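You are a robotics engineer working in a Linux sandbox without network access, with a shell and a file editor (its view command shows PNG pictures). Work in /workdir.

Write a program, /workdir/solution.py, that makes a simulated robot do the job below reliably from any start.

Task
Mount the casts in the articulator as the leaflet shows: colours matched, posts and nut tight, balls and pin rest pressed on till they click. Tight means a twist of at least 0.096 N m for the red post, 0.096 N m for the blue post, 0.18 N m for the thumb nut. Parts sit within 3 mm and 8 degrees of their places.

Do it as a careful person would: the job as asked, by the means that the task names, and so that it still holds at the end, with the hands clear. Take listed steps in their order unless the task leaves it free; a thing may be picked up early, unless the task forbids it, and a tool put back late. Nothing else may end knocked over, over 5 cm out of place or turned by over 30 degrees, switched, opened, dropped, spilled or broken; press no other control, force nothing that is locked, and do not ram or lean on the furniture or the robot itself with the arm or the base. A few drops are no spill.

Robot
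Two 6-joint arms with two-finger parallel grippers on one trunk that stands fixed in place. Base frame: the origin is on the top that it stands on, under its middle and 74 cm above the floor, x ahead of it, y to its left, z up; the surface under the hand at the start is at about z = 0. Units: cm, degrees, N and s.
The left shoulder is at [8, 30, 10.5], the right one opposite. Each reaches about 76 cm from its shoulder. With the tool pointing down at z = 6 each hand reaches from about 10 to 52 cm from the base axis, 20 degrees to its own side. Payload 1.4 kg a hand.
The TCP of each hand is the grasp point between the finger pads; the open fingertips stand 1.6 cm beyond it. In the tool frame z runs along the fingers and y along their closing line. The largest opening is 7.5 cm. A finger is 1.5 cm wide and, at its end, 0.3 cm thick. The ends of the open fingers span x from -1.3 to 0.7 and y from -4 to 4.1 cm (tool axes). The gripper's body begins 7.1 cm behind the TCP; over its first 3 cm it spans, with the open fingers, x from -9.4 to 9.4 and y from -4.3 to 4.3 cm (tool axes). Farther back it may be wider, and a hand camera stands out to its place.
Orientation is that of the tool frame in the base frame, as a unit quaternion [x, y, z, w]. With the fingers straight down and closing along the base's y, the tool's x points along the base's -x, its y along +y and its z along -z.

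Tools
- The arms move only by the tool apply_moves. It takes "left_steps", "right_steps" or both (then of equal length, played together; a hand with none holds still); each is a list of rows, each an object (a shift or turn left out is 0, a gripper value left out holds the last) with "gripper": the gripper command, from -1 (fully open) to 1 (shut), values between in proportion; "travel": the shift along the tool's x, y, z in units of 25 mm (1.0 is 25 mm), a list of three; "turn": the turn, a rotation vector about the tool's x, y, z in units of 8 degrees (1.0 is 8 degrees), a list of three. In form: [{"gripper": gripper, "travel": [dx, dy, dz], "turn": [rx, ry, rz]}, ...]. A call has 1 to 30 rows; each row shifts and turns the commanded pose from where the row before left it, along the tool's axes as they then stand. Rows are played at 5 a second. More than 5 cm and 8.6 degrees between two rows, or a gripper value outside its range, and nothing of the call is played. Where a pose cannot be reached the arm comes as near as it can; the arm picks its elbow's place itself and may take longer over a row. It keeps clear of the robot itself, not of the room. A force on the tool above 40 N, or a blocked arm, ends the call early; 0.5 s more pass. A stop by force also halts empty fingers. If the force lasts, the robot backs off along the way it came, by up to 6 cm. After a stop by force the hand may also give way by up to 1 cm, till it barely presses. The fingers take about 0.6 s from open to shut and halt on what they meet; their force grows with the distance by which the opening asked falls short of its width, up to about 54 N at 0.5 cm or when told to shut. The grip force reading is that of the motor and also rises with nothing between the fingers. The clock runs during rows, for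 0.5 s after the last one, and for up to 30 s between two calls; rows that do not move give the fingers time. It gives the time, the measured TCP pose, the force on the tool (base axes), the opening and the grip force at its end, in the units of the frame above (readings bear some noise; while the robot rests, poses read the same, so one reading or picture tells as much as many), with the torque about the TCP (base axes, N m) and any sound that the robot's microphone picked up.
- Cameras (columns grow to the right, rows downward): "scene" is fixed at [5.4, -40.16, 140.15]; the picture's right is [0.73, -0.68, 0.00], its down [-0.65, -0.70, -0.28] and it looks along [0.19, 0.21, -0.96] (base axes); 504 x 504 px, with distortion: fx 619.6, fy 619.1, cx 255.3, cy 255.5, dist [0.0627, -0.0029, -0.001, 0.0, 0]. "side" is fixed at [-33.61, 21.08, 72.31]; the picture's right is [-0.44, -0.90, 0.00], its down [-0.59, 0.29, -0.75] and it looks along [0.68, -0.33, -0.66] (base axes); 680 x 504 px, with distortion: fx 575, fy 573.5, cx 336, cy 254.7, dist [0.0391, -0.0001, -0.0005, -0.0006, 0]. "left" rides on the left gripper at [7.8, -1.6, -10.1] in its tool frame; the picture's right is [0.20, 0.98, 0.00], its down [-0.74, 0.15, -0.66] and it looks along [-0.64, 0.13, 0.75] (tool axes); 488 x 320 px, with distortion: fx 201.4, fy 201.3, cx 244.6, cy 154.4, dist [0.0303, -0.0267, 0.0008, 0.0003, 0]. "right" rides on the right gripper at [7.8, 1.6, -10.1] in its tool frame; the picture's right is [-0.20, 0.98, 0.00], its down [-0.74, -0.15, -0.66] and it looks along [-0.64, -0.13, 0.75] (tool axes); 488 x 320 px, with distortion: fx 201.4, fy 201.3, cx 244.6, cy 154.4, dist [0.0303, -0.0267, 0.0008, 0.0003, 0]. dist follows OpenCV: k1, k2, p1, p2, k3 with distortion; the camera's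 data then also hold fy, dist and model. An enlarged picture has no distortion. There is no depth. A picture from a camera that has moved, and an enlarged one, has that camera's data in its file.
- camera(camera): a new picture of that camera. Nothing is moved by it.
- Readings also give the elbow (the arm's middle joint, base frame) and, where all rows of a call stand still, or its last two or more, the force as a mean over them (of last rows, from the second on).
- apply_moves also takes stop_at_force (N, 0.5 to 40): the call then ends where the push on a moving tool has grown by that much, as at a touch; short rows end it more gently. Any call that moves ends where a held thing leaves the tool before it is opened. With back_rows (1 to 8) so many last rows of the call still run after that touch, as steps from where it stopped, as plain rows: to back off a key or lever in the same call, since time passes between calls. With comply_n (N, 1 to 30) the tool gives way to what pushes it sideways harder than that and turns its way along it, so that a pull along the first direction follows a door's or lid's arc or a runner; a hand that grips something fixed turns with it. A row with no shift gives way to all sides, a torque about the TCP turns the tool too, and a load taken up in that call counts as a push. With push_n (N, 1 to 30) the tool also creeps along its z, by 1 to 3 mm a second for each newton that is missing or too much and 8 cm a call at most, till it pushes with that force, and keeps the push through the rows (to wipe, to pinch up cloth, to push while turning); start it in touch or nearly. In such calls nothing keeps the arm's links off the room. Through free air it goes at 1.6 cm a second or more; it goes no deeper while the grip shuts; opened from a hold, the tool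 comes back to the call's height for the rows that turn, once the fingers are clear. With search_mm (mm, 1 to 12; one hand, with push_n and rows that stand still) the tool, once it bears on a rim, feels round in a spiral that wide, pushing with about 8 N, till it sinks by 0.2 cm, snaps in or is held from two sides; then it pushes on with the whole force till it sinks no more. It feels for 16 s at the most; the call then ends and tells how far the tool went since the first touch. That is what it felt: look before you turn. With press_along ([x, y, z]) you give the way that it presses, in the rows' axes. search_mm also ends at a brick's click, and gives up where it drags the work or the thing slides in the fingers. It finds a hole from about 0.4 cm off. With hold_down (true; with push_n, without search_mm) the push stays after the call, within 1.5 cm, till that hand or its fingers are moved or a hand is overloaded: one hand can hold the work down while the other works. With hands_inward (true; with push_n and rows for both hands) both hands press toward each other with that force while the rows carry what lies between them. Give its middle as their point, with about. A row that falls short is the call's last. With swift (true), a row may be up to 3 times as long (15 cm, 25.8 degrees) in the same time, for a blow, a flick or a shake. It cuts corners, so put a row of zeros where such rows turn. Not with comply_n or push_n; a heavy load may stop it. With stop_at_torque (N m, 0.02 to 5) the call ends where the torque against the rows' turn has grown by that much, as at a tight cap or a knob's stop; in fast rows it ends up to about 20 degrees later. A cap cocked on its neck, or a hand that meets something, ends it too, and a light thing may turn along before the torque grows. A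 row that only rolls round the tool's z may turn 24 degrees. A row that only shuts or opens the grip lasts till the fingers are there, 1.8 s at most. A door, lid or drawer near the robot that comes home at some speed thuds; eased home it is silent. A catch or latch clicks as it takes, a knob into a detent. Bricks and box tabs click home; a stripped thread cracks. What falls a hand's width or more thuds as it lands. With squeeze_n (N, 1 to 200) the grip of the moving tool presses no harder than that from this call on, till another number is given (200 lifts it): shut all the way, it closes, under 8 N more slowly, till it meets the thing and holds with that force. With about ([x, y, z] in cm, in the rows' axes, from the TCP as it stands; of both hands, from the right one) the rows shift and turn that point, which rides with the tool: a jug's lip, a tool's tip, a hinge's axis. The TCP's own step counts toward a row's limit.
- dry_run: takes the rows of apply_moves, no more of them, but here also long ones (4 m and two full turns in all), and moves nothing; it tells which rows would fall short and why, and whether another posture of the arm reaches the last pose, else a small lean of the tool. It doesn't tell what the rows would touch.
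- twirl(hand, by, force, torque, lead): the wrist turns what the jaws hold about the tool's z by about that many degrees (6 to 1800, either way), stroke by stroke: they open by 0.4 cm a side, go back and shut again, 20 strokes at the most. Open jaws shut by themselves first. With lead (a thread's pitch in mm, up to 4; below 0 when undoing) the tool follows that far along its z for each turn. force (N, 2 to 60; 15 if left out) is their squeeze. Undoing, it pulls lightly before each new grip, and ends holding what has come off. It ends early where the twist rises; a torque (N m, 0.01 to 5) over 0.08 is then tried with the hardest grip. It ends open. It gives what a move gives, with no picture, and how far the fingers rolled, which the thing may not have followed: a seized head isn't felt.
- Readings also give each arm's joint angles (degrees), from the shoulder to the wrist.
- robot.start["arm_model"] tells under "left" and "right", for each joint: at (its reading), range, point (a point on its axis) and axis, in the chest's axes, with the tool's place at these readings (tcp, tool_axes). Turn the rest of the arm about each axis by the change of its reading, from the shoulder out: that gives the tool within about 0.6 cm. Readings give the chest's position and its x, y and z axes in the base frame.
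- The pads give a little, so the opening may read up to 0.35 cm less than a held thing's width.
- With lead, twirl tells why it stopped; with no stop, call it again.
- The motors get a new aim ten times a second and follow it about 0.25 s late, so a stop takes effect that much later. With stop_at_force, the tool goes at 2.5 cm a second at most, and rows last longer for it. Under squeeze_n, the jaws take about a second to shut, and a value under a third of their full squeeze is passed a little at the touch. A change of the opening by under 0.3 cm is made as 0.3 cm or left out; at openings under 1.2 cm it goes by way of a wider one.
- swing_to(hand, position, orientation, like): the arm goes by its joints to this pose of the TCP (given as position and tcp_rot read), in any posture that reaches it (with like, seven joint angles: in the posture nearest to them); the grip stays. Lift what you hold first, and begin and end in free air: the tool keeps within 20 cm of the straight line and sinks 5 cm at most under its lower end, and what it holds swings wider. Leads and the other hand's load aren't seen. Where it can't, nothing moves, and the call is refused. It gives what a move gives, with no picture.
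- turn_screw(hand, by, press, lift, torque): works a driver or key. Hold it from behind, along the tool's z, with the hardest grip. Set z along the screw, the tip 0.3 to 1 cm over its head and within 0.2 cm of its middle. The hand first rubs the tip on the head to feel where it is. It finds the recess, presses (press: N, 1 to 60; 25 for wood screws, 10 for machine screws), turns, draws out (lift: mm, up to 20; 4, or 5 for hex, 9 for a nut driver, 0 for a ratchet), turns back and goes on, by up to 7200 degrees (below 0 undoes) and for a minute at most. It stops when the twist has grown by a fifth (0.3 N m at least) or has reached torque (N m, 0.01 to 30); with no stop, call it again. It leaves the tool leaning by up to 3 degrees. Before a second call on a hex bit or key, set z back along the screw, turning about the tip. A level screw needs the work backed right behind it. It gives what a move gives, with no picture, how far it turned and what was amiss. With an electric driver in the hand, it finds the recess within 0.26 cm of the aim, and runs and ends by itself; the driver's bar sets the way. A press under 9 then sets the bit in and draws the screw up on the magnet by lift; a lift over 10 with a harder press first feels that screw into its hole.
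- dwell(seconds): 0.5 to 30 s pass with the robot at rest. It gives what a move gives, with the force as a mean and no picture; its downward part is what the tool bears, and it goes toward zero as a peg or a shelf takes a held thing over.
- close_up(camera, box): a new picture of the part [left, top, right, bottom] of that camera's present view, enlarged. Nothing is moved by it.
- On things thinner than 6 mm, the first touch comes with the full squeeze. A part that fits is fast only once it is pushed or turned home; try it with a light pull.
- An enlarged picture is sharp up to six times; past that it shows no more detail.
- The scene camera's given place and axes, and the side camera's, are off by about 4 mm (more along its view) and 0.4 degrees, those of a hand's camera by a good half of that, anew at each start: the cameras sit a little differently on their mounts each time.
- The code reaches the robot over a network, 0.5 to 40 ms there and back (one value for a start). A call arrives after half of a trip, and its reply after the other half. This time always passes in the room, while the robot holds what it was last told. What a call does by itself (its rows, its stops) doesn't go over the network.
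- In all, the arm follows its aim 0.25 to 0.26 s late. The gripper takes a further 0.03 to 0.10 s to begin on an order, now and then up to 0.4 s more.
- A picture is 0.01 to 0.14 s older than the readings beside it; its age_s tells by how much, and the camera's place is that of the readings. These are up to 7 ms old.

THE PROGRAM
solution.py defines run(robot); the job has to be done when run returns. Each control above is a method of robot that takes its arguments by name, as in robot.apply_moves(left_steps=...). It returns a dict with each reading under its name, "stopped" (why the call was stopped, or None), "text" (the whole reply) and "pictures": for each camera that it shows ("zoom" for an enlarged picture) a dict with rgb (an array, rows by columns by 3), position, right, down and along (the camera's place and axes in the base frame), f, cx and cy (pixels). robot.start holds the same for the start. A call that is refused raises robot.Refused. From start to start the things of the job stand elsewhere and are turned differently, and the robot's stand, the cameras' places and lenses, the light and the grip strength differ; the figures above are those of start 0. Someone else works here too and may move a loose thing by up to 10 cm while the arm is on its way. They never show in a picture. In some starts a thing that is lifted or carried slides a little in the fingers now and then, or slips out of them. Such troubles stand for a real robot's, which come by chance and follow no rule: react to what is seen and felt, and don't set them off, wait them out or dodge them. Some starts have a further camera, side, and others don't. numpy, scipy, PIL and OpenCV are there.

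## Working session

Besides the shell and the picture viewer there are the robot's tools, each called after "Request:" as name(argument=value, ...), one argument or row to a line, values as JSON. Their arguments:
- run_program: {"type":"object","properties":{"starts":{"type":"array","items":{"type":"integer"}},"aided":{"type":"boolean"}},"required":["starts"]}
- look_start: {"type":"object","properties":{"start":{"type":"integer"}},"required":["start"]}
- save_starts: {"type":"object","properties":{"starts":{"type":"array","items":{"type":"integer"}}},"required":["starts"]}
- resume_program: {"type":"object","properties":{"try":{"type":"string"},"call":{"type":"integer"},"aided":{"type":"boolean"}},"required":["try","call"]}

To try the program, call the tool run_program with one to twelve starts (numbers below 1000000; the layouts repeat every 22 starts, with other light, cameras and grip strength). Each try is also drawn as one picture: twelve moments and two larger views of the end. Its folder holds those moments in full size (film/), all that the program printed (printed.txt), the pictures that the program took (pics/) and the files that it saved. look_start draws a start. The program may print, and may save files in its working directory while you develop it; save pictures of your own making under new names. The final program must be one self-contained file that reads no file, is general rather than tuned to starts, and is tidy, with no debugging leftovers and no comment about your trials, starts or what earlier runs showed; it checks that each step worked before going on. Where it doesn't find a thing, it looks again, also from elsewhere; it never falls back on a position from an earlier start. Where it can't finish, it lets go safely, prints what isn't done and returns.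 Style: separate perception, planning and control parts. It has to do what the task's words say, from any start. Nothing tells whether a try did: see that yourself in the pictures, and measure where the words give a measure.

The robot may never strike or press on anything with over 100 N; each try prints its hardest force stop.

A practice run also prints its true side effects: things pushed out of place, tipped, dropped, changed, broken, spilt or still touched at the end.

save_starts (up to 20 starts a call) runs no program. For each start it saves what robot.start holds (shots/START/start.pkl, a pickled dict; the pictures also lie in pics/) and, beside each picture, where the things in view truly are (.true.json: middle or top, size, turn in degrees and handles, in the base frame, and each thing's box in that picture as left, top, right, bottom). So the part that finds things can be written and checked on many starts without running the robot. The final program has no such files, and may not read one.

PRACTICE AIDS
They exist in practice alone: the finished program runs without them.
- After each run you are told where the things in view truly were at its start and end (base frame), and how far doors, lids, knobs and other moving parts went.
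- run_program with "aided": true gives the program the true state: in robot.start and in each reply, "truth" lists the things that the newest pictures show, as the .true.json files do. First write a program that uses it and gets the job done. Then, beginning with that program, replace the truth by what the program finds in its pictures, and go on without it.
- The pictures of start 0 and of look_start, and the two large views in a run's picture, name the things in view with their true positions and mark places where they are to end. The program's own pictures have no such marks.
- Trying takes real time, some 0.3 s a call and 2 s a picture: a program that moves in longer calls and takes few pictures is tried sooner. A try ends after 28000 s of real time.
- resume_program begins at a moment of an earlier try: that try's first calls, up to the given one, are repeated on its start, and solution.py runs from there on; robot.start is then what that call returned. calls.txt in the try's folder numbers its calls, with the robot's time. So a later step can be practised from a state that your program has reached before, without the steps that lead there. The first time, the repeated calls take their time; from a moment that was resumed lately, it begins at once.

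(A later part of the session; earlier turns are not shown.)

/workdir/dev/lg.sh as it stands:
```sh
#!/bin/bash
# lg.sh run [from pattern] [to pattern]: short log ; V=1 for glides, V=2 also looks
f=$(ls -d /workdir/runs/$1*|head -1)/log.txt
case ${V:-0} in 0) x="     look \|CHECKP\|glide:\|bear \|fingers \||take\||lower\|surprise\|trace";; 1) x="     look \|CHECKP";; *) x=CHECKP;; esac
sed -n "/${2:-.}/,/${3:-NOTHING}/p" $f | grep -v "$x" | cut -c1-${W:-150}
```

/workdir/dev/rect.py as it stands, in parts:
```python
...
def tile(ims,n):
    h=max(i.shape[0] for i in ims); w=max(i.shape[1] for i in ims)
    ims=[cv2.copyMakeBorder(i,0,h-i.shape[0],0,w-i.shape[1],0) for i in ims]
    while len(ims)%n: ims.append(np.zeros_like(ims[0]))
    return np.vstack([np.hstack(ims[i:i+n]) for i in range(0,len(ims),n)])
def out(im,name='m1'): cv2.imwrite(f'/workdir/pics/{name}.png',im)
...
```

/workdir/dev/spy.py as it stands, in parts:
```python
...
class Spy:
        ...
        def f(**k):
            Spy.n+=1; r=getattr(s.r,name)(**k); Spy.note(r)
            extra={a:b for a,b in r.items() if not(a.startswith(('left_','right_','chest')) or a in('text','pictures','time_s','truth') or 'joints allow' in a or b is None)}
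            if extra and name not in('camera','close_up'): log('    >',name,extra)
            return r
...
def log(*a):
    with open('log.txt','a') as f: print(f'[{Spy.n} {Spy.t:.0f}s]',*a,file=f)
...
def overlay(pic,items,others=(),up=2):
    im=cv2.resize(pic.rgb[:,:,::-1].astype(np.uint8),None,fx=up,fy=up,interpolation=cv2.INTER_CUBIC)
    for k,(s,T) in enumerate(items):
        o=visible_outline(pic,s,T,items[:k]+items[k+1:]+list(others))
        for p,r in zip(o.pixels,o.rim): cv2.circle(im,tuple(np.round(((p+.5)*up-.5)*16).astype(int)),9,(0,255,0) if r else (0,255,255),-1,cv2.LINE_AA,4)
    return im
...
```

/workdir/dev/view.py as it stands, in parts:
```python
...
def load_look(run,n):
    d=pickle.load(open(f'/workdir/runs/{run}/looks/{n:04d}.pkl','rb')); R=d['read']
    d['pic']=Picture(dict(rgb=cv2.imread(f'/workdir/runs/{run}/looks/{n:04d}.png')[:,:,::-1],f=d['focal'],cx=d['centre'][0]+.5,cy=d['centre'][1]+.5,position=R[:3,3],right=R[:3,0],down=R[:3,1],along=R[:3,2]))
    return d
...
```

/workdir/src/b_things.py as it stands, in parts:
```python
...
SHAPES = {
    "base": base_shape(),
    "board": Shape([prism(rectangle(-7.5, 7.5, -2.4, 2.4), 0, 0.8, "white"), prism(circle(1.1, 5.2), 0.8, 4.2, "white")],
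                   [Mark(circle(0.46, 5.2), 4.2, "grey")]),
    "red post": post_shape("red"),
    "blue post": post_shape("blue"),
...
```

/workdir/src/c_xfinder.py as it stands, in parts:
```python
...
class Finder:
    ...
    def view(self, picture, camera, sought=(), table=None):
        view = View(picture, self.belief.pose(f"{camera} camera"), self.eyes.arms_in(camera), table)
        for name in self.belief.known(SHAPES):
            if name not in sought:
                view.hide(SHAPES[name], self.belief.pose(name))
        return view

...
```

Request:
run_program(
  starts=[16,2,3,9,0,1,4,5],
  aided=true,
)

```text
start 16: the program ran to its end; ended at 1059 s after 755 calls; force stops 0; side effects: none; picture: runs/035_start16/film.png
truly, at the start (base frame, cm): articulator base middle [19.6, -3.1, 1.4], turned 102.0 degrees; cross beam middle [31.6, 15.5, 0.5], turned -85.0 degrees; green mounting plate middle [21.0, -18.6, 0.8], turned 132.0 degrees; lower cast middle [20.6, -29.6, 1.9], turned -117.0 degrees; wax bite middle [29.7, -41.5, 0.5], turned 132.0 degrees; upper cast middle [40.8, -10.6, 2.2], turned -45.0 degrees; orange mounting plate middle [41.9, -21.2, 1.5], turned 17.0 degrees; upper arm middle [44.2, 20.0, 0.8], turned -110.0 degrees; incisal pin middle [23.9, 11.1, 7.0], turned -99.0 degrees; red post middle [25.6, 21.3, 5.2], turned -99.0 degrees; red hinge ball middle [33.8, -31.8, 0.9], turned 81.0 degrees; blue post middle [24.8, 16.1, 5.2], turned -99.0 degrees; blue hinge ball middle [39.2, 6.5, 0.9], turned -116.0 degrees; pin rest middle [36.3, 42.5, 0.6], turned -133.0 degrees; thumb nut middle [40.2, -44.1, 0.8], turned -70.0 degrees; parts board middle [24.8, 16.1, 2.1], turned -99.0 degrees
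truly, at the end (base frame, cm): articulator base middle [19.6, -3.1, 1.4], turned 102.0 degrees; cross beam middle [13.2, -4.5, 8.8], turned -78.0 degrees; green mounting plate middle [18.9, -3.3, 2.3], turned 100.0 degrees; lower cast middle [18.9, -3.3, 4.4], turned 99.0 degrees; wax bite middle [18.5, -3.4, 6.3], turned 98.0 degrees; upper cast middle [19.0, -3.4, 8.6], turned 97.0 degrees; orange mounting plate middle [19.0, -3.5, 11.7], turned 97.0 degrees; upper arm middle [19.4, -3.4, 11.6], turned 101.0 degrees; incisal pin middle [25.7, -2.0, 8.5], turned -115.0 degrees; red post middle [14.4, -9.9, 5.9], turned -39.0 degrees; red hinge ball middle [14.4, -9.9, 10.6], turned -75.0 degrees; blue post middle [12.1, 0.9, 5.9], turned 170.0 degrees; blue hinge ball middle [12.1, 0.9, 10.6], turned 105.0 degrees; pin rest middle [25.6, -1.9, 2.1], turned 137.0 degrees; thumb nut middle [19.0, -3.5, 12.8], turned -60.0 degrees; parts board middle [24.8, 16.1, 2.1], turned -99.0 degrees

start 2: the program ran to its end; ended at 1324 s after 1016 calls; force stops 0; side effects: none; picture: runs/035_start2/film.png
truly, at the start (base frame, cm): articulator base middle [35.0, 8.5, 1.4], turned -137.0 degrees; cross beam middle [48.2, 23.5, 0.5], turned -159.0 degrees; green mounting plate middle [8.8, -10.3, 0.8], turned -39.0 degrees; lower cast middle [19.6, 23.9, 1.9], turned -174.0 degrees; wax bite middle [16.9, -23.8, 0.5], turned -154.0 degrees; upper cast middle [19.1, -6.2, 2.2], turned -123.0 degrees; orange mounting plate middle [12.9, 11.9, 1.5], turned -63.0 degrees; upper arm middle [32.4, 41.3, 0.8], turned -134.0 degrees; incisal pin middle [39.7, 26.1, 7.0], turned -135.0 degrees; red post middle [46.9, 33.3, 5.2], turned -135.0 degrees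; red hinge ball middle [29.9, -6.0, 0.9], turned 78.0 degrees; blue post middle [43.3, 29.6, 5.2], turned -135.0 degrees; blue hinge ball middle [58.7, 23.5, 0.9], turned 24.0 degrees; pin rest middle [61.8, 33.0, 0.6], turned 127.0 degrees; thumb nut middle [13.1, -16.2, 0.8], turned 68.0 degrees; parts board middle [43.3, 29.6, 2.1], turned -135.0 degrees
truly, at the end (base frame, cm): articulator base middle [35.0, 8.5, 1.4], turned -137.0 degrees; cross beam middle [39.5, 3.8, 8.8], turned 43.0 degrees; green mounting plate middle [35.5, 8.0, 2.3], turned -138.0 degrees; lower cast middle [35.5, 8.0, 4.4], turned -140.0 degrees; wax bite middle [35.8, 7.7, 6.3], turned -139.0 degrees; upper cast middle [35.6, 8.0, 8.6], turned -137.0 degrees; orange mounting plate middle [35.6, 8.0, 11.7], turned -137.0 degrees; upper arm middle [35.3, 8.4, 11.6], turned -138.0 degrees; incisal pin middle [30.9, 13.1, 8.5], turned -164.0 degrees; red post middle [43.5, 7.5, 5.9], turned -165.0 degrees; red hinge ball middle [43.5, 7.5, 10.6], turned 75.0 degrees; blue post middle [35.4, 0.0, 5.9], turned -30.0 degrees; blue hinge ball middle [35.4, 0.0, 10.6], turned -29.0 degrees; pin rest middle [30.8, 13.0, 2.1], turned 83.0 degrees; thumb nut middle [35.6, 8.0, 12.8], turned 67.0 degrees; putty base tub middle [21.9, -44.5, 3.8], turned -125.0 degrees

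start 3: the program ran to its end; ended at 1290 s after 1037 calls; force stops 0; side effects: none; picture: runs/035_start3/film.png
truly, at the start (base frame, cm): articulator base middle [38.9, 11.2, 1.4], turned -14.0 degrees; cross beam middle [55.3, 30.4, 0.5], turned -143.0 degrees; green mounting plate middle [17.9, 24.9, 0.8], turned -98.0 degrees; lower cast middle [14.7, 6.2, 1.9], turned -94.0 degrees; wax bite middle [20.6, -28.4, 0.5], turned 93.0 degrees; upper cast middle [32.7, 31.6, 2.2], turned -152.0 degrees; orange mounting plate middle [15.9, -11.3, 1.5], turned -68.0 degrees; upper arm middle [61.2, 19.3, 0.8], turned -37.0 degrees; incisal pin middle [45.0, 32.1, 7.0], turned -118.0 degrees; red post middle [49.9, 41.1, 5.2], turned -118.0 degrees; red hinge ball middle [22.4, -15.7, 0.9], turned 162.0 degrees; blue post middle [47.5, 36.5, 5.2], turned -118.0 degrees; blue hinge ball middle [67.1, 37.0, 0.9], turned -137.0 degrees; pin rest middle [68.9, 44.3, 0.6], turned 141.0 degrees; thumb nut middle [21.4, -4.5, 0.8], turned -120.0 degrees; putty base tub middle [25.5, -41.0, 3.8], turned -125.0 degrees
truly, at the end (base frame, cm): articulator base middle [38.9, 11.3, 1.4], turned -14.0 degrees; cross beam middle [40.4, 17.5, 8.8], turned 166.0 degrees; green mounting plate middle [39.0, 11.9, 2.3], turned -15.0 degrees; lower cast middle [39.0, 11.9, 4.4], turned -17.0 degrees; wax bite middle [39.1, 12.4, 6.3], turned -20.0 degrees; upper cast middle [39.0, 12.0, 8.6], turned -21.0 degrees; orange mounting plate middle [39.0, 12.0, 11.7], turned -21.0 degrees; upper arm middle [38.9, 11.6, 11.6], turned -15.0 degrees; incisal pin middle [37.4, 5.4, 8.5], turned -162.0 degrees; red post middle [35.1, 18.9, 5.9], turned -148.0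 degrees; red hinge ball middle [35.1, 18.9, 10.6], turned -136.0 degrees; blue post middle [45.8, 16.3, 5.9], turned -178.0 degrees; blue hinge ball middle [45.8, 16.3, 10.6], turned -137.0 degrees; pin rest middle [37.5, 5.3, 2.1], turned 156.0 degrees; thumb nut middle [39.0, 12.0, 12.8], turned -179.0 degrees; putty base tub middle [25.5, -41.0, 3.8], turned -125.0 degrees

start 9: the program ran to its end; ended at 1177 s after 862 calls; force stops 0; side effects: none; picture: runs/035_start9/film.png
truly, at the start (base frame, cm): articulator base middle [22.7, 26.1, 1.4], turned 140.0 degrees; cross beam middle [43.6, 30.9, 0.5], turned -104.0 degrees; green mounting plate middle [4.7, -13.6, 0.8], turned -74.0 degrees; lower cast middle [23.7, -1.1, 1.9], turned 56.0 degrees; wax bite middle [9.0, 11.8, 0.5], turned -75.0 degrees; upper cast middle [15.4, 2.8, 2.2], turned 48.0 degrees; orange mounting plate middle [29.1, 11.4, 1.5], turned -81.0 degrees; upper arm middle [64.7, 28.7, 0.8], turned 65.0 degrees; incisal pin middle [35.9, 38.2, 7.0], turned -133.0 degrees; red post middle [42.9, 45.6, 5.2], turned -133.0 degrees; red hinge ball middle [14.1, -19.4, 0.9], turned 156.0 degrees; blue post middle [39.4, 41.8, 5.2], turned -133.0 degrees; blue hinge ball middle [37.1, 13.6, 0.9], turned 167.0 degrees; pin rest middle [51.8, 49.7, 0.6], turned 82.0 degrees; thumb nut middle [21.2, 8.7, 0.8], turned -172.0 degrees; putty base tub middle [21.9, -37.5, 3.8], turned -125.0 degrees
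truly, at the end (base frame, cm): articulator base middle [24.7, 25.9, 1.4], turned 153.0 degrees; cross beam middle [21.8, 20.1, 8.8], turned 154.0 degrees; green mounting plate middle [24.5, 25.3, 2.3], turned 152.0 degrees; lower cast middle [24.5, 25.3, 4.4], turned 150.0 degrees; wax bite middle [24.3, 24.9, 6.3], turned 148.0 degrees; upper cast middle [24.6, 25.2, 8.6], turned 148.0 degrees; orange mounting plate middle [24.6, 25.2, 11.7], turned 149.0 degrees; upper arm middle [24.8, 25.6, 11.6], turned 152.0 degrees; incisal pin middle [27.6, 31.3, 8.5], turned -148.0 degrees; red post middle [26.8, 17.7, 5.9], turned -58.0 degrees; red hinge ball middle [26.8, 17.7, 10.6], turned 44.0 degrees; blue post middle [16.9, 22.6, 5.9], turned 89.0 degrees; blue hinge ball middle [16.9, 22.6, 10.6], turned -89.0 degrees; pin rest middle [27.5, 31.4, 2.1], turned 67.0 degrees; thumb nut middle [24.6, 25.2, 12.8], turned -130.0 degrees; putty base tub middle [21.9, -37.5, 3.8], turned -125.0 degrees

start 0: the program ran to its end; ended at 536 s after 319 calls; force stops 0; side effects: none; picture: runs/035_start0/film.png
truly, at the start (base frame, cm): articulator base middle [28.4, -14.0, 1.4], turned 133.0 degrees; cross beam middle [20.0, 4.5, 0.5], turned -37.0 degrees; green mounting plate middle [32.3, -31.3, 0.8], turned 88.0 degrees; lower cast middle [43.5, -34.8, 1.9], turned -36.0 degrees; wax bite middle [54.3, -37.9, 0.5], turned 23.0 degrees; upper cast middle [40.5, -20.6, 2.2], turned -38.0 degrees; orange mounting plate middle [50.8, -27.2, 1.5], turned -53.0 degrees; upper arm middle [25.6, 13.9, 0.8], turned 46.0 degrees; incisal pin middle [14.9, -0.8, 7.0], turned -42.0 degrees; red post middle [7.3, 6.1, 5.2], turned -42.0 degrees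; red hinge ball middle [36.5, -2.9, 0.9], turned -45.0 degrees; blue post middle [11.2, 2.6, 5.2], turned -42.0 degrees; blue hinge ball middle [12.9, 23.7, 0.9], turned 106.0 degrees; pin rest middle [-3.0, -16.5, 0.6], turned -21.0 degrees; thumb nut middle [65.7, -39.3, 0.8], turned 62.0 degrees; wax box middle [26.2, 43.1, 2.0], turned -50.0 degrees
truly, at the end (base frame, cm): articulator base middle [28.4, -14.0, 1.4], turned 133.0 degrees; cross beam middle [23.6, -18.4, 8.8], turned 133.0 degrees; green mounting plate middle [32.3, -31.3, 0.8], turned 88.0 degrees; lower cast middle [43.5, -34.8, 1.9], turned -36.0 degrees; wax bite middle [54.3, -37.9, 0.5], turned 23.0 degrees; upper cast middle [40.5, -20.6, 2.2], turned -38.0 degrees; orange mounting plate middle [50.8, -27.2, 1.5], turned -53.0 degrees; upper arm middle [25.6, 13.9, 0.8], turned 46.0 degrees; incisal pin middle [14.9, -0.8, 7.0], turned -42.0 degrees; red post middle [27.4, -22.5, 5.9], turned -27.0 degrees; red hinge ball middle [36.5, -2.9, 0.9], turned -45.0 degrees; blue post middle [19.9, -14.4, 5.9], turned -72.0 degrees; blue hinge ball middle [12.9, 23.7, 0.9], turned 106.0 degrees; pin rest middle [-3.0, -16.5, 0.6], turned -21.0 degrees; thumb nut middle [65.7, -39.3, 0.8], turned 62.0 degrees; wax box middle [26.2, 43.1, 2.0], turned -50.0 degrees
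Stopped: no hand can bring the blue ball to its place. Not done: blue ball, red ball, green plate, pin rest, lower cast, wax bite, upper cast, orange plate, upper arm, incisal pin, thumb nut.

start 1: the program ran to its end; ended at 1005 s after 760 calls; force stops 0; side effects: wj incisal pin is still touched; picture: runs/035_start1/film.png
truly, at the start (base frame, cm): articulator base middle [32.7, -0.8, 1.4], turned 96.0 degrees; cross beam middle [28.2, 21.1, 0.5], turned -78.0 degrees; green mounting plate middle [17.2, -18.0, 0.8], turned -128.0 degrees; lower cast middle [38.6, -48.4, 1.9], turned 138.0 degrees; wax bite middle [50.6, -42.9, 0.5], turned 151.0 degrees; upper cast middle [44.1, -28.0, 2.2], turned -92.0 degrees; orange mounting plate middle [33.4, -38.1, 1.5], turned -140.0 degrees; upper arm middle [46.5, 21.9, 0.8], turned -41.0 degrees; incisal pin middle [15.8, 11.7, 7.0], turned -108.0 degrees; red post middle [19.1, 21.5, 5.2], turned -108.0 degrees; red hinge ball middle [36.5, -22.6, 0.9], turned -3.0 degrees; blue post middle [17.4, 16.5, 5.2], turned -108.0 degrees; blue hinge ball middle [22.1, 42.6, 0.9], turned 128.0 degrees; pin rest middle [45.5, 7.5, 0.6], turned -103.0 degrees; thumb nut middle [41.1, -20.3, 0.8], turned -77.0 degrees; leaflet middle [58.4, -11.0, 13.3], turned -90.0 degrees
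truly, at the end (base frame, cm): articulator base middle [32.6, -0.9, 1.4], turned 96.0 degrees; cross beam middle [26.3, -1.6, 8.8], turned -84.0 degrees; green mounting plate middle [32.0, -0.9, 2.3], turned 96.0 degrees; lower cast middle [32.1, -0.9, 4.4], turned 96.0 degrees; wax bite middle [31.7, -1.0, 6.3], turned 96.0 degrees; upper cast middle [32.1, -0.9, 8.6], turned 95.0 degrees; orange mounting plate middle [32.1, -0.9, 11.6], turned 96.0 degrees; upper arm middle [32.4, -0.9, 11.7], turned 96.0 degrees; incisal pin middle [23.5, 35.2, 13.7], turned -5.0 degrees; red post middle [26.8, -7.0, 5.9], turned 117.0 degrees; red hinge ball middle [26.8, -7.0, 10.6], turned -75.0 degrees; blue post middle [25.7, 3.9, 5.9], turned -154.0 degrees; blue hinge ball middle [25.7, 3.9, 10.6], turned 90.0 degrees; pin rest middle [38.8, -0.3, 2.1], turned 92.0 degrees; thumb nut middle [41.1, -20.3, 0.8], turned -77.0 degrees; parts board middle [17.4, 16.6, 2.1], turned -108.0 degrees
Stopped: the base is not where it was. Not done: incisal pin, thumb nut.

start 4: the program ran to its end; ended at 887 s after 658 calls; force stops 1, the hardest at 42 N; side effects: none; picture: runs/035_start4/film.png
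truly, at the start (base frame, cm): articulator base middle [26.9, 25.1, 1.4], turned 176.0 degrees; cross beam middle [52.4, 31.1, 0.5], turned -120.0 degrees; green mounting plate middle [18.0, 10.0, 0.8], turned 153.0 degrees; lower cast middle [5.8, 11.2, 1.9], turned -161.0 degrees; wax bite middle [3.0, -10.0, 0.5], turned -120.0 degrees; upper cast middle [17.1, -4.3, 2.2], turned 130.0 degrees; orange mounting plate middle [34.4, 8.4, 1.5], turned 125.0 degrees; upper arm middle [61.5, 22.7, 0.8], turned 135.0 degrees; incisal pin middle [42.7, 38.3, 7.0], turned -146.0 degrees; red post middle [51.2, 44.0, 5.2], turned -146.0 degrees; red hinge ball middle [27.7, -1.9, 0.9], turned -95.0 degrees; blue post middle [46.9, 41.1, 5.2], turned -146.0 degrees; blue hinge ball middle [66.2, 48.3, 0.9], turned 67.0 degrees; pin rest middle [43.4, 49.9, 0.6], turned -141.0 degrees; thumb nut middle [24.0, -10.5, 0.8], turned 17.0 degrees; putty base tub middle [21.9, -37.5, 3.8], turned -125.0 degrees
truly, at the end (base frame, cm): articulator base middle [26.9, 25.1, 1.4], turned 176.0 degrees; cross beam middle [26.5, 18.7, 8.8], turned 176.0 degrees; green mounting plate middle [26.8, 24.4, 2.3], turned 177.0 degrees; lower cast middle [26.8, 24.4, 4.4], turned 178.0 degrees; wax bite middle [26.8, 24.0, 6.3], turned 177.0 degrees; upper cast middle [26.8, 24.3, 8.6], turned 177.0 degrees; orange mounting plate middle [26.8, 24.3, 11.7], turned 177.0 degrees; upper arm middle [61.5, 22.7, 0.8], turned 135.0 degrees; incisal pin middle [42.7, 38.3, 7.0], turned -146.0 degrees; red post middle [32.0, 18.3, 5.9], turned 169.0 degrees; red hinge ball middle [32.0, 18.3, 10.6], turned 75.0 degrees; blue post middle [21.0, 19.0, 5.9], turned 79.0 degrees; blue hinge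 ball middle [21.0, 19.0, 10.6], turned -177.0 degrees; pin rest middle [27.3, 31.2, 2.1], turned -156.0 degrees; thumb nut middle [24.0, -10.5, 0.8], turned 17.0 degrees; putty base tub middle [21.9, -37.5, 3.8], turned -125.0 degrees
Stopped: no hand can bring the upper arm to its place. Not done: upper arm, incisal pin, thumb nut.

start 5: the program ran to its end; ended at 1197 s after 885 calls; force stops 0; side effects: none; picture: runs/035_start5/film.png
truly, at the start (base frame, cm): articulator base middle [24.0, 13.1, 1.4], turned -169.0 degrees; cross beam middle [46.6, 25.9, 0.5], turned -120.0 degrees; green mounting plate middle [11.3, 0.9, 0.8], turned -116.0 degrees; lower cast middle [8.1, -8.5, 1.9], turned -129.0 degrees; wax bite middle [22.2, -31.8, 0.5], turned -152.0 degrees; upper cast middle [17.9, -14.5, 2.2], turned -108.0 degrees; orange mounting plate middle [27.6, -7.9, 1.5], turned -69.0 degrees; upper arm middle [67.0, 22.7, 0.8], turned -166.0 degrees; incisal pin middle [34.2, 24.5, 7.0], turned -124.0 degrees; red post middle [40.0, 33.0, 5.2], turned -124.0 degrees; red hinge ball middle [0.6, -15.1, 0.9], turned -180.0 degrees; blue post middle [37.1, 28.6, 5.2], turned -124.0 degrees; blue hinge ball middle [28.0, 30.5, 0.9], turned -111.0 degrees; pin rest middle [36.5, 43.1, 0.6], turned 10.0 degrees; thumb nut middle [41.2, 4.2, 0.8], turned 50.0 degrees; parts board middle [37.1, 28.6, 2.1], turned -124.0 degrees
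truly, at the end (base frame, cm): articulator base middle [24.0, 13.1, 1.4], turned -169.0 degrees; cross beam middle [25.2, 6.8, 8.8], turned -169.0 degrees; green mounting plate middle [24.1, 12.4, 2.3], turned -170.0 degrees; lower cast middle [24.1, 12.4, 4.4], turned -172.0 degrees; wax bite middle [24.2, 12.0, 6.3], turned -174.0 degrees; upper cast middle [24.2, 12.5, 8.6], turned -177.0 degrees; orange mounting plate middle [24.2, 12.5, 11.7], turned -177.0 degrees; upper arm middle [24.1, 12.9, 11.6], turned -170.0 degrees; incisal pin middle [22.9, 19.1, 8.5], turned -139.0 degrees; red post middle [30.6, 7.8, 5.9], turned -166.0 degrees; red hinge ball middle [30.6, 7.8, 10.6], turned -135.0 degrees; blue post middle [19.8, 5.7, 5.9], turned -168.0 degrees; blue hinge ball middle [19.8, 5.7, 10.6], turned 178.0 degrees; pin rest middle [22.8, 19.1, 2.1], turned -49.0 degrees; thumb nut middle [24.2, 12.5, 12.8], turned 0.0 degrees; putty base tub middle [18.4, -48.1, 3.8], turned -125.0 degrees
```

```bash
cd /workdir; cat > dev/sm.sh <<'EOF'
#!/bin/bash
# sm.sh RUN : troubles, pecks and time per start
for d in /workdir/runs/$1_start*; do echo "== $(basename $d) $(grep DONE $d/log.txt | tail -1 | cut -c1-60)"; awk '/\|lower /{n=0} /sank to/{n++} /DONE/{if(n>2) printf "   pecks %s %s: %d\n",$4,$5,n; n=0}' $d/log.txt; grep -E "TROUBLE|CRASH|gone|heard.*(thud|crack)" $d/log.txt | cut -c1-${W:-170} | head -${N:-8}; done
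EOF
chmod +x dev/sm.sh; dev/sm.sh 035
```

```text
== 035_start0 [261 448s] DONE beam cpu 95 18:46
[268 462s] |||||TROUBLE in glide : the right arm fell short by 0.5 cm and 0.0 degrees @ ['glide', 'command', 'call']
[276 473s] |||||TROUBLE in glide : the right arm fell short by 0.9 cm and 0.0 degrees @ ['glide', 'command', 'call']
[284 484s] |||||TROUBLE in glide : the right arm fell short by 0.5 cm and 0.0 degrees @ ['glide', 'command', 'call']
[294 496s] |||||TROUBLE in glide : the right arm fell short by 0.8 cm and 0.0 degrees @ ['glide', 'command', 'call']
[302 508s] |||||TROUBLE in glide : the right arm fell short by 0.4 cm and 0.0 degrees @ ['glide', 'command', 'call']
[310 520s] |||||TROUBLE in glide : the right arm fell short by 0.8 cm and 0.0 degrees @ ['glide', 'command', 'call']
[314 524s] |||TROUBLE in next_leg : no hand can bring the blue ball to its place @ ['next_leg']
== 035_start1 [698 913s] DONE upper arm cpu 228 19:02
   pecks blue ball: 3
[715 933s] |||TROUBLE in lower : the base is not where it was @ ['lower']
[722 944s] |||TROUBLE in lower : the base is not where it was @ ['lower']
[729 955s] |||TROUBLE in lower : the base is not where it was @ ['lower']
[736 966s] |||TROUBLE in lower : the base is not where it was @ ['lower']
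[743 977s] |||TROUBLE in lower : the base is not where it was @ ['lower']
[750 989s] |||TROUBLE in lower : the base is not where it was @ ['lower']
[757 1000s] |||TROUBLE in lower : the base is not where it was @ ['lower']
== 035_start16 [753 1052s] DONE thumb nut cpu 181 19:12
== 035_start2 [1015 1321s] DONE thumb nut cpu 237 19:18
   pecks pin rest: 4
   pecks lower cast: 5
   pecks wax bite: 3
[310 485s] |||TROUBLE in take : the fingers missed the blue ball @ ['take']
[320 495s] |||||TROUBLE in sight : the blue ball lies otherwise than was thought @ ['sight']
== 035_start3 [1036 1287s] DONE thumb nut cpu 212 19:19
   pecks pin rest: 8
   pecks wax bite: 3
[689 843s] |||TROUBLE in lower : a part slipped out of the left hand @ ['lower', 'go', 'travel', 'command', 'call']
== 035_start4 [629 832s] DONE orange plate cpu 158 18:58
[332 507s] |||TROUBLE in lower : the right arm does not reach there @ ['lower', 'go']
[335 509s] |||TROUBLE in lower : the right arm does not reach there @ ['lower', 'go']
[522 714s] |||||TROUBLE in glide : the right arm was stopped in row 2 (right hand): the force on the tool passed its limit at 42 N (the readings are from after the stop) 
[630 832s] |||TROUBLE in next_leg : no hand can bring the upper arm to its place @ ['next_leg']
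[634 841s] |||TROUBLE in next_leg : no hand can bring the upper arm to its place @ ['next_leg']
[638 848s] |||TROUBLE in next_leg : no hand can bring the upper arm to its place @ ['next_leg']
[642 856s] |||TROUBLE in next_leg : no hand can bring the upper arm to its place @ ['next_leg']
[646 863s] |||TROUBLE in next_leg : no hand can bring the upper arm to its place @ ['next_leg']
== 035_start5 [884 1195s] DONE thumb nut cpu 201 19:14
   pecks blue ball: 6
   pecks red ball: 4
== 035_start9 [861 1174s] DONE thumb nut cpu 204 19:14
   pecks blue ball: 4
[365 521s] |||||TROUBLE in sight : the red ball is not where it was @ ['sight']
[388 539s] |||||TROUBLE in sight : the red ball lies otherwise than was thought @ ['sight']
```

```bash
cd /workdir; for s in 5 3 2 16; do echo == $s; dev/lg.sh 035_start$s "screw thumb nut" | grep -v "> apply" | cut -c1-140; done
```

```text
== 5
[800 992s] ||screw thumb nut
[800 992s]    sweep [left, grip(tilt 0), 3.46]
[808 1001s]   truth thumb nut [24.0, 12.5, 13.4] yaw 51.0 tilt 0 [12.6, 14.2] belief [23.7  12.13 13.46] yaw 84.1 tilt 0.4
[813 1015s]    stroke 198 sq 20 Tz 0.090 turns 0.55 [12.6, 14.2] -8
[818 1033s]    stroke 198 sq 20 Tz 0.090 turns 1.10 [12.5, 14.1] -7
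[823 1051s]    stroke 198 sq 20 Tz 0.100 turns 1.65 [12.5, 14.1] -8
[830 1067s]    stroke 198 sq 20 Tz 0.010 turns 2.20 [12.4, 14.0] -8
[836 1082s]    stroke 198 sq 20 Tz 0.080 turns 2.75 [12.4, 14.0] -8
[841 1096s]    stroke 198 sq 20 Tz 0.080 turns 3.30 [12.3, 13.9] -9
[848 1112s]    stroke 198 sq 20 Tz 0.070 turns 3.85 [12.3, 13.9] -8
[855 1128s]    stroke 198 sq 20 Tz 0.070 turns 4.40 [12.2, 13.8] -9
[860 1142s]    stroke 198 sq 20 Tz 0.060 turns 4.95 [12.2, 13.8] -9
[868 1159s]    stroke 198 sq 20 Tz 0.080 turns 5.29 [12.1, 13.7] -7
[873 1173s]    stroke 198 sq 200 Tz 0.040 turns 5.84 [12.1, 13.7] -8
[878 1187s]    stroke 198 sq 200 Tz 0.600 turns 6.39 [12.0, 13.7] -8
[883 1193s]    stroke 50 sq 200 Tz 0.650 turns 6.53 [12.0, 13.7] -8
[884 1195s]    = thumb nut: true xy [-0.08 -0.02] z [12.0, 13.7] yaw 169 tilt 0 | belief [0.06 0.   0.01] yaw -107.8 tilt 0.0
[884 1195s] DONE thumb nut cpu 201 19:14
[884 1195s]    = thumb nut: true xy [-0.08 -0.02] z [12.0, 13.7] yaw 169 tilt 0 | belief [0.06 0.   0.01] yaw -107.8 tilt 0.0
[885 1197s] END
== 3
[926 1074s] ||screw thumb nut
[926 1074s]    sweep [left, grip(tilt -30), 2.62]
[934 1083s]   truth thumb nut [39.1, 12.1, 13.4] yaw -135.0 tilt 0 [12.6, 14.2] belief [39.56 12.51 13.43] yaw 11.1 tilt 0.5
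[940 1096s]    stroke 141 sq 20 Tz 0.040 turns 0.39 [12.6, 14.2] -3
[945 1106s]    stroke 141 sq 20 Tz 0.060 turns 0.79 [12.6, 14.2] -4
[950 1118s]    stroke 141 sq 20 Tz 0.120 turns 1.18 [12.5, 14.1] -5
[957 1132s]    stroke 141 sq 20 Tz 0.090 turns 1.57 [12.5, 14.1] -6
[962 1143s]    stroke 141 sq 20 Tz 0.100 turns 1.96 [12.5, 14.1] -7
[967 1155s]    stroke 141 sq 20 Tz 0.070 turns 2.36 [12.4, 14.0] -7
[974 1169s]    stroke 141 sq 20 Tz 0.060 turns 2.75 [12.4, 14.0] -7
[980 1181s]    stroke 141 sq 20 Tz 0.050 turns 3.14 [12.3, 13.9] -8
[986 1193s]    stroke 141 sq 20 Tz 0.080 turns 3.54 [12.3, 13.9] -8
[991 1204s]    stroke 141 sq 20 Tz 0.110 turns 3.93 [12.3, 13.9] -8
[998 1217s]    stroke 141 sq 20 Tz 0.050 turns 4.32 [12.2, 13.8] -9
[1005 1230s]    stroke 141 sq 20 Tz 0.120 turns 4.71 [12.2, 13.8] -9
[1011 1242s]    stroke 141 sq 20 Tz 0.100 turns 5.11 [12.1, 13.7] -9
[1019 1256s]    stroke 141 sq 20 Tz 0.120 turns 5.29 [12.1, 13.7] -4
[1024 1267s]    stroke 150 sq 200 Tz 0.060 turns 5.71 [12.1, 13.7] -6
[1030 1280s]    stroke 150 sq 200 Tz 0.380 turns 6.12 [12.0, 13.7] -7
[1035 1286s]    stroke 50 sq 200 Tz 0.460 turns 6.26 [12.0, 13.7] -7
[1036 1287s]    = thumb nut: true xy [-0.07  0.05] z [12.0, 13.7] yaw -165 tilt 0 | belief [-0.03  0.12 -0.03] yaw 23.2 tilt 0.2
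[1036 1287s] DONE thumb nut cpu 212 19:19
[1036 1287s]    = thumb nut: true xy [-0.07  0.05] z [12.0, 13.7] yaw -165 tilt 0 | belief [-0.03  0.12 -0.03] yaw 23.2 tilt 0.2
[1037 1290s] END
== 2
[921 1117s] ||screw thumb nut
[921 1117s]    sweep [left, grip(tilt -10), 3.46]
[930 1126s]   truth thumb nut [35.5, 8.0, 13.4] yaw 113.0 tilt 0 [12.6, 14.2] belief [36.03  8.06 13.38] yaw 169.5 tilt 0.4
[936 1142s]    stroke 198 sq 20 Tz 0.100 turns 0.55 [12.6, 14.2] -6
[942 1156s]    stroke 198 sq 20 Tz 0.010 turns 1.10 [12.5, 14.1] -9
[949 1172s]    stroke 198 sq 20 Tz 0.090 turns 1.65 [12.5, 14.1] -9
[956 1187s]    stroke 198 sq 20 Tz 0.090 turns 2.20 [12.4, 14.0] -9
[963 1203s]    stroke 198 sq 20 Tz 0.060 turns 2.75 [12.4, 14.0] -9
[969 1217s]    stroke 198 sq 20 Tz 0.090 turns 3.30 [12.3, 13.9] -10
[975 1236s]    stroke 198 sq 20 Tz 0.060 turns 3.85 [12.3, 13.9] -10
[981 1251s]    stroke 198 sq 20 Tz 0.080 turns 4.40 [12.2, 13.8] -10
[988 1267s]    stroke 198 sq 20 Tz 0.060 turns 4.95 [12.2, 13.8] -10
[996 1284s]    stroke 198 sq 20 Tz 0.050 turns 5.29 [12.1, 13.7] 1
[1002 1298s]    stroke 198 sq 200 Tz 0.060 turns 5.84 [12.1, 13.7] 0
[1008 1313s]    stroke 198 sq 200 Tz 0.470 turns 6.39 [12.0, 13.7] 0
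[1014 1320s]    stroke 50 sq 200 Tz 0.610 turns 6.53 [12.0, 13.7] 0
[1015 1321s]    = thumb nut: true xy [-0.1   0.12] z [12.0, 13.7] yaw -156 tilt 0 | belief [-0.08  0.04 -0.  ] yaw -53.2 tilt 0.1
[1015 1321s] DONE thumb nut cpu 237 19:18
[1015 1321s]    = thumb nut: true xy [-0.1   0.12] z [12.0, 13.7] yaw -156 tilt 0 | belief [-0.08  0.04 -0.  ] yaw -53.2 tilt 0.1
[1016 1324s] END
== 16
[666 849s] ||screw thumb nut
[666 849s]    sweep [right, grip(tilt -5), 3.46]
[674 860s]   truth thumb nut [18.9, -3.1, 13.4] yaw -25.0 tilt 0 [12.6, 14.2] belief [18.53 -2.9  13.46] yaw -73.0 tilt 0.3
[679 875s]    stroke 198 sq 20 Tz 0.060 turns 0.55 [12.6, 14.2] -2
[685 890s]    stroke 198 sq 20 Tz 0.040 turns 1.10 [12.5, 14.1] -5
[691 908s]    stroke 198 sq 20 Tz 0.110 turns 1.65 [12.5, 14.1] -6
[698 924s]    stroke 198 sq 20 Tz 0.090 turns 2.20 [12.4, 14.0] -7
[703 938s]    stroke 198 sq 20 Tz 0.080 turns 2.75 [12.4, 14.0] -8
[709 953s]    stroke 198 sq 20 Tz 0.060 turns 3.30 [12.3, 13.9] -8
[715 968s]    stroke 198 sq 20 Tz 0.060 turns 3.85 [12.3, 13.9] -9
[721 982s]    stroke 198 sq 20 Tz 0.080 turns 4.40 [12.2, 13.8] -9
[727 998s]    stroke 198 sq 20 Tz 0.130 turns 4.95 [12.2, 13.8] -9
[734 1014s]    stroke 198 sq 20 Tz 0.090 turns 5.29 [12.1, 13.7] -4
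[740 1028s]    stroke 198 sq 200 Tz -0.020 turns 5.84 [12.1, 13.7] -5
[745 1042s]    stroke 198 sq 200 Tz 0.500 turns 6.39 [12.0, 13.7] -5
[752 1051s]    stroke 50 sq 200 Tz 0.430 turns 6.53 [12.0, 13.7] -5
[753 1052s]    = thumb nut: true xy [-0.27  0.02] z [12.0, 13.7] yaw -162 tilt 0 | belief [ 0.11  0.   -0.03] yaw -175.2 tilt 0.1
[753 1052s] DONE thumb nut cpu 181 19:12
[753 1052s]    = thumb nut: true xy [-0.27  0.02] z [12.0, 13.7] yaw -162 tilt 0 | belief [ 0.11  0.   -0.03] yaw -175.2 tilt 0.1
[755 1059s] END
```

```bash
cd /workdir; cat dev/view.py; ls runs/035_start5/looks | tail -12 | tr '\n' ' '; ls runs/035_start16/looks | tail -8| tr '\n' ' '; ls runs/035_start3/looks | tail -8| tr '\n' ' '; ls runs/035_start2/looks | tail -8| tr '\n' ' '
```

```text
"""view.py run call[,call..] [cols] [raw]: overlays of saved looks -> pics/m1.png"""
import sys,glob
src=''.join(open(f).read() for f in sorted(glob.glob('/workdir/src/*.py')))+open('/workdir/dev/spy.py').read()
exec(compile(src,'sol','exec'))
sys.path.insert(0,'/workdir/dev')
from rect import tile,out
def load_look(run,n):
    d=pickle.load(open(f'/workdir/runs/{run}/looks/{n:04d}.pkl','rb')); R=d['read']
    d['pic']=Picture(dict(rgb=cv2.imread(f'/workdir/runs/{run}/looks/{n:04d}.png')[:,:,::-1],f=d['focal'],cx=d['centre'][0]+.5,cy=d['centre'][1]+.5,position=R[:3,3],right=R[:3,0],down=R[:3,1],along=R[:3,2]))
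    return d
def looks_of(run): return sorted(int(f[-8:-4]) for f in glob.glob(f'/workdir/runs/{run}/looks/*.png'))
if __name__=='__main__':
    run=sys.argv[1]; have=looks_of(run); ns=[]
    for a in sys.argv[2].split(','):
        lo,hi=(a.split('-')*2)[:2]; ns+=[n for n in have if int(lo)<=n<=int(hi)]
    cols=int(sys.argv[3]) if len(sys.argv)>3 else 3; ims=[]
    for n in ns:
        d=load_look(run,n); up=1.6 if cols<=2 else 1.08 if cols==3 else .82
        if d['camera']=='scene': up*=.66
        im=overlay(d['pic'],[] if len(sys.argv)>4 else [(SHAPES[k],f.pose) for k,f in d['fits'].items()],[(hand_shape(w) if isinstance(w,float) else w,T) for w,T in d['hands']],up)
        cv2.putText(im,str(n),(4,16),0,.55,(255,0,255),2); ims.append(im)
    out(tile(ims,cols))
0853.pkl 0853.png 0860.pkl 0860.png 0866.pkl 0866.png 0873.pkl 0873.png 0878.pkl 0878.png 0883.pkl 0883.png 0733.pkl 0733.png 0739.pkl 0739.png 0745.pkl 0745.png 0750.pkl 0750.png 1017.pkl 1017.png 1024.pkl 1024.png 1029.pkl 1029.png 1035.pkl 1035.png 0994.pkl 0994.png 1001.pkl 1001.png 1007.pkl 1007.png 1013.pkl 1013.png 
```

View /workdir/runs/035_start16/film.png

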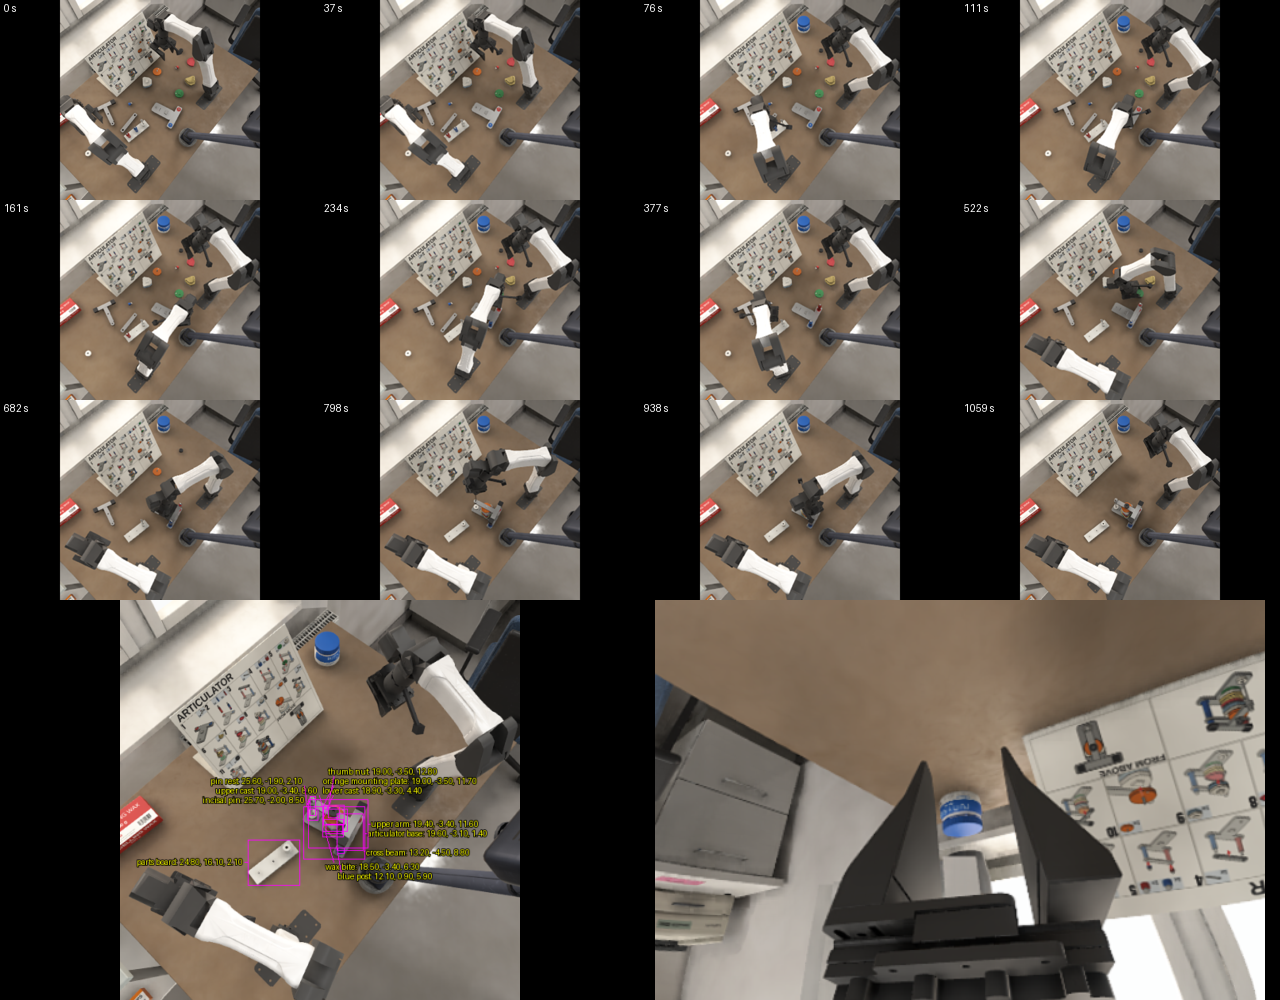

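```bash
cd /workdir; cat > /tmp/v.py <<'EOF'
import sys; sys.argv=['x']; __name__='v'
exec(open('/workdir/dev/view.py').read())
ims=[]
for run,n in (('035_start5',883),('035_start16',750),('035_start3',1035),('035_start2',1013)):
    d=load_look(run,n)
    im=overlay(d['pic'],[(SHAPES[k],f.pose) for k,f in d['fits'].items()],d['hands'],1.3); ims.append(im)
    print(run,{k:(round(f.match,2),round(f.length)) for k,f in d['fits'].items()})
out(tile(ims,2))
EOF
python3 /tmp/v.py
```

```text
035_start5 {'upper arm': (0.83, 28), 'orange plate': (0.75, 15), 'thumb nut': (0.77, 22), 'base': (0.66, 16), 'board': (0.75, 8), 'incisal pin': (0.01, 0), 'lower cast': (0.16, 3)}
035_start16 {'upper arm': (0.78, 37), 'orange plate': (0.67, 13), 'thumb nut': (0.82, 20), 'base': (0.86, 12), 'beam': (0.57, 11), 'red post': (0.7, 4), 'blue post': (0.73, 0)}
035_start3 {'upper arm': (0.86, 42), 'orange plate': (0.7, 14), 'thumb nut': (0.82, 18), 'base': (0.98, 2), 'board': (0.85, 2), 'beam': (0.81, 11), 'incisal pin': (0.75, 9)}
035_start2 {'upper arm': (0.78, 44), 'orange plate': (0.63, 17), 'thumb nut': (0.77, 21), 'base': (0.79, 19), 'board': (0.74, 8), 'beam': (0.0, 0), 'incisal pin': (0.64, 11)}
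```

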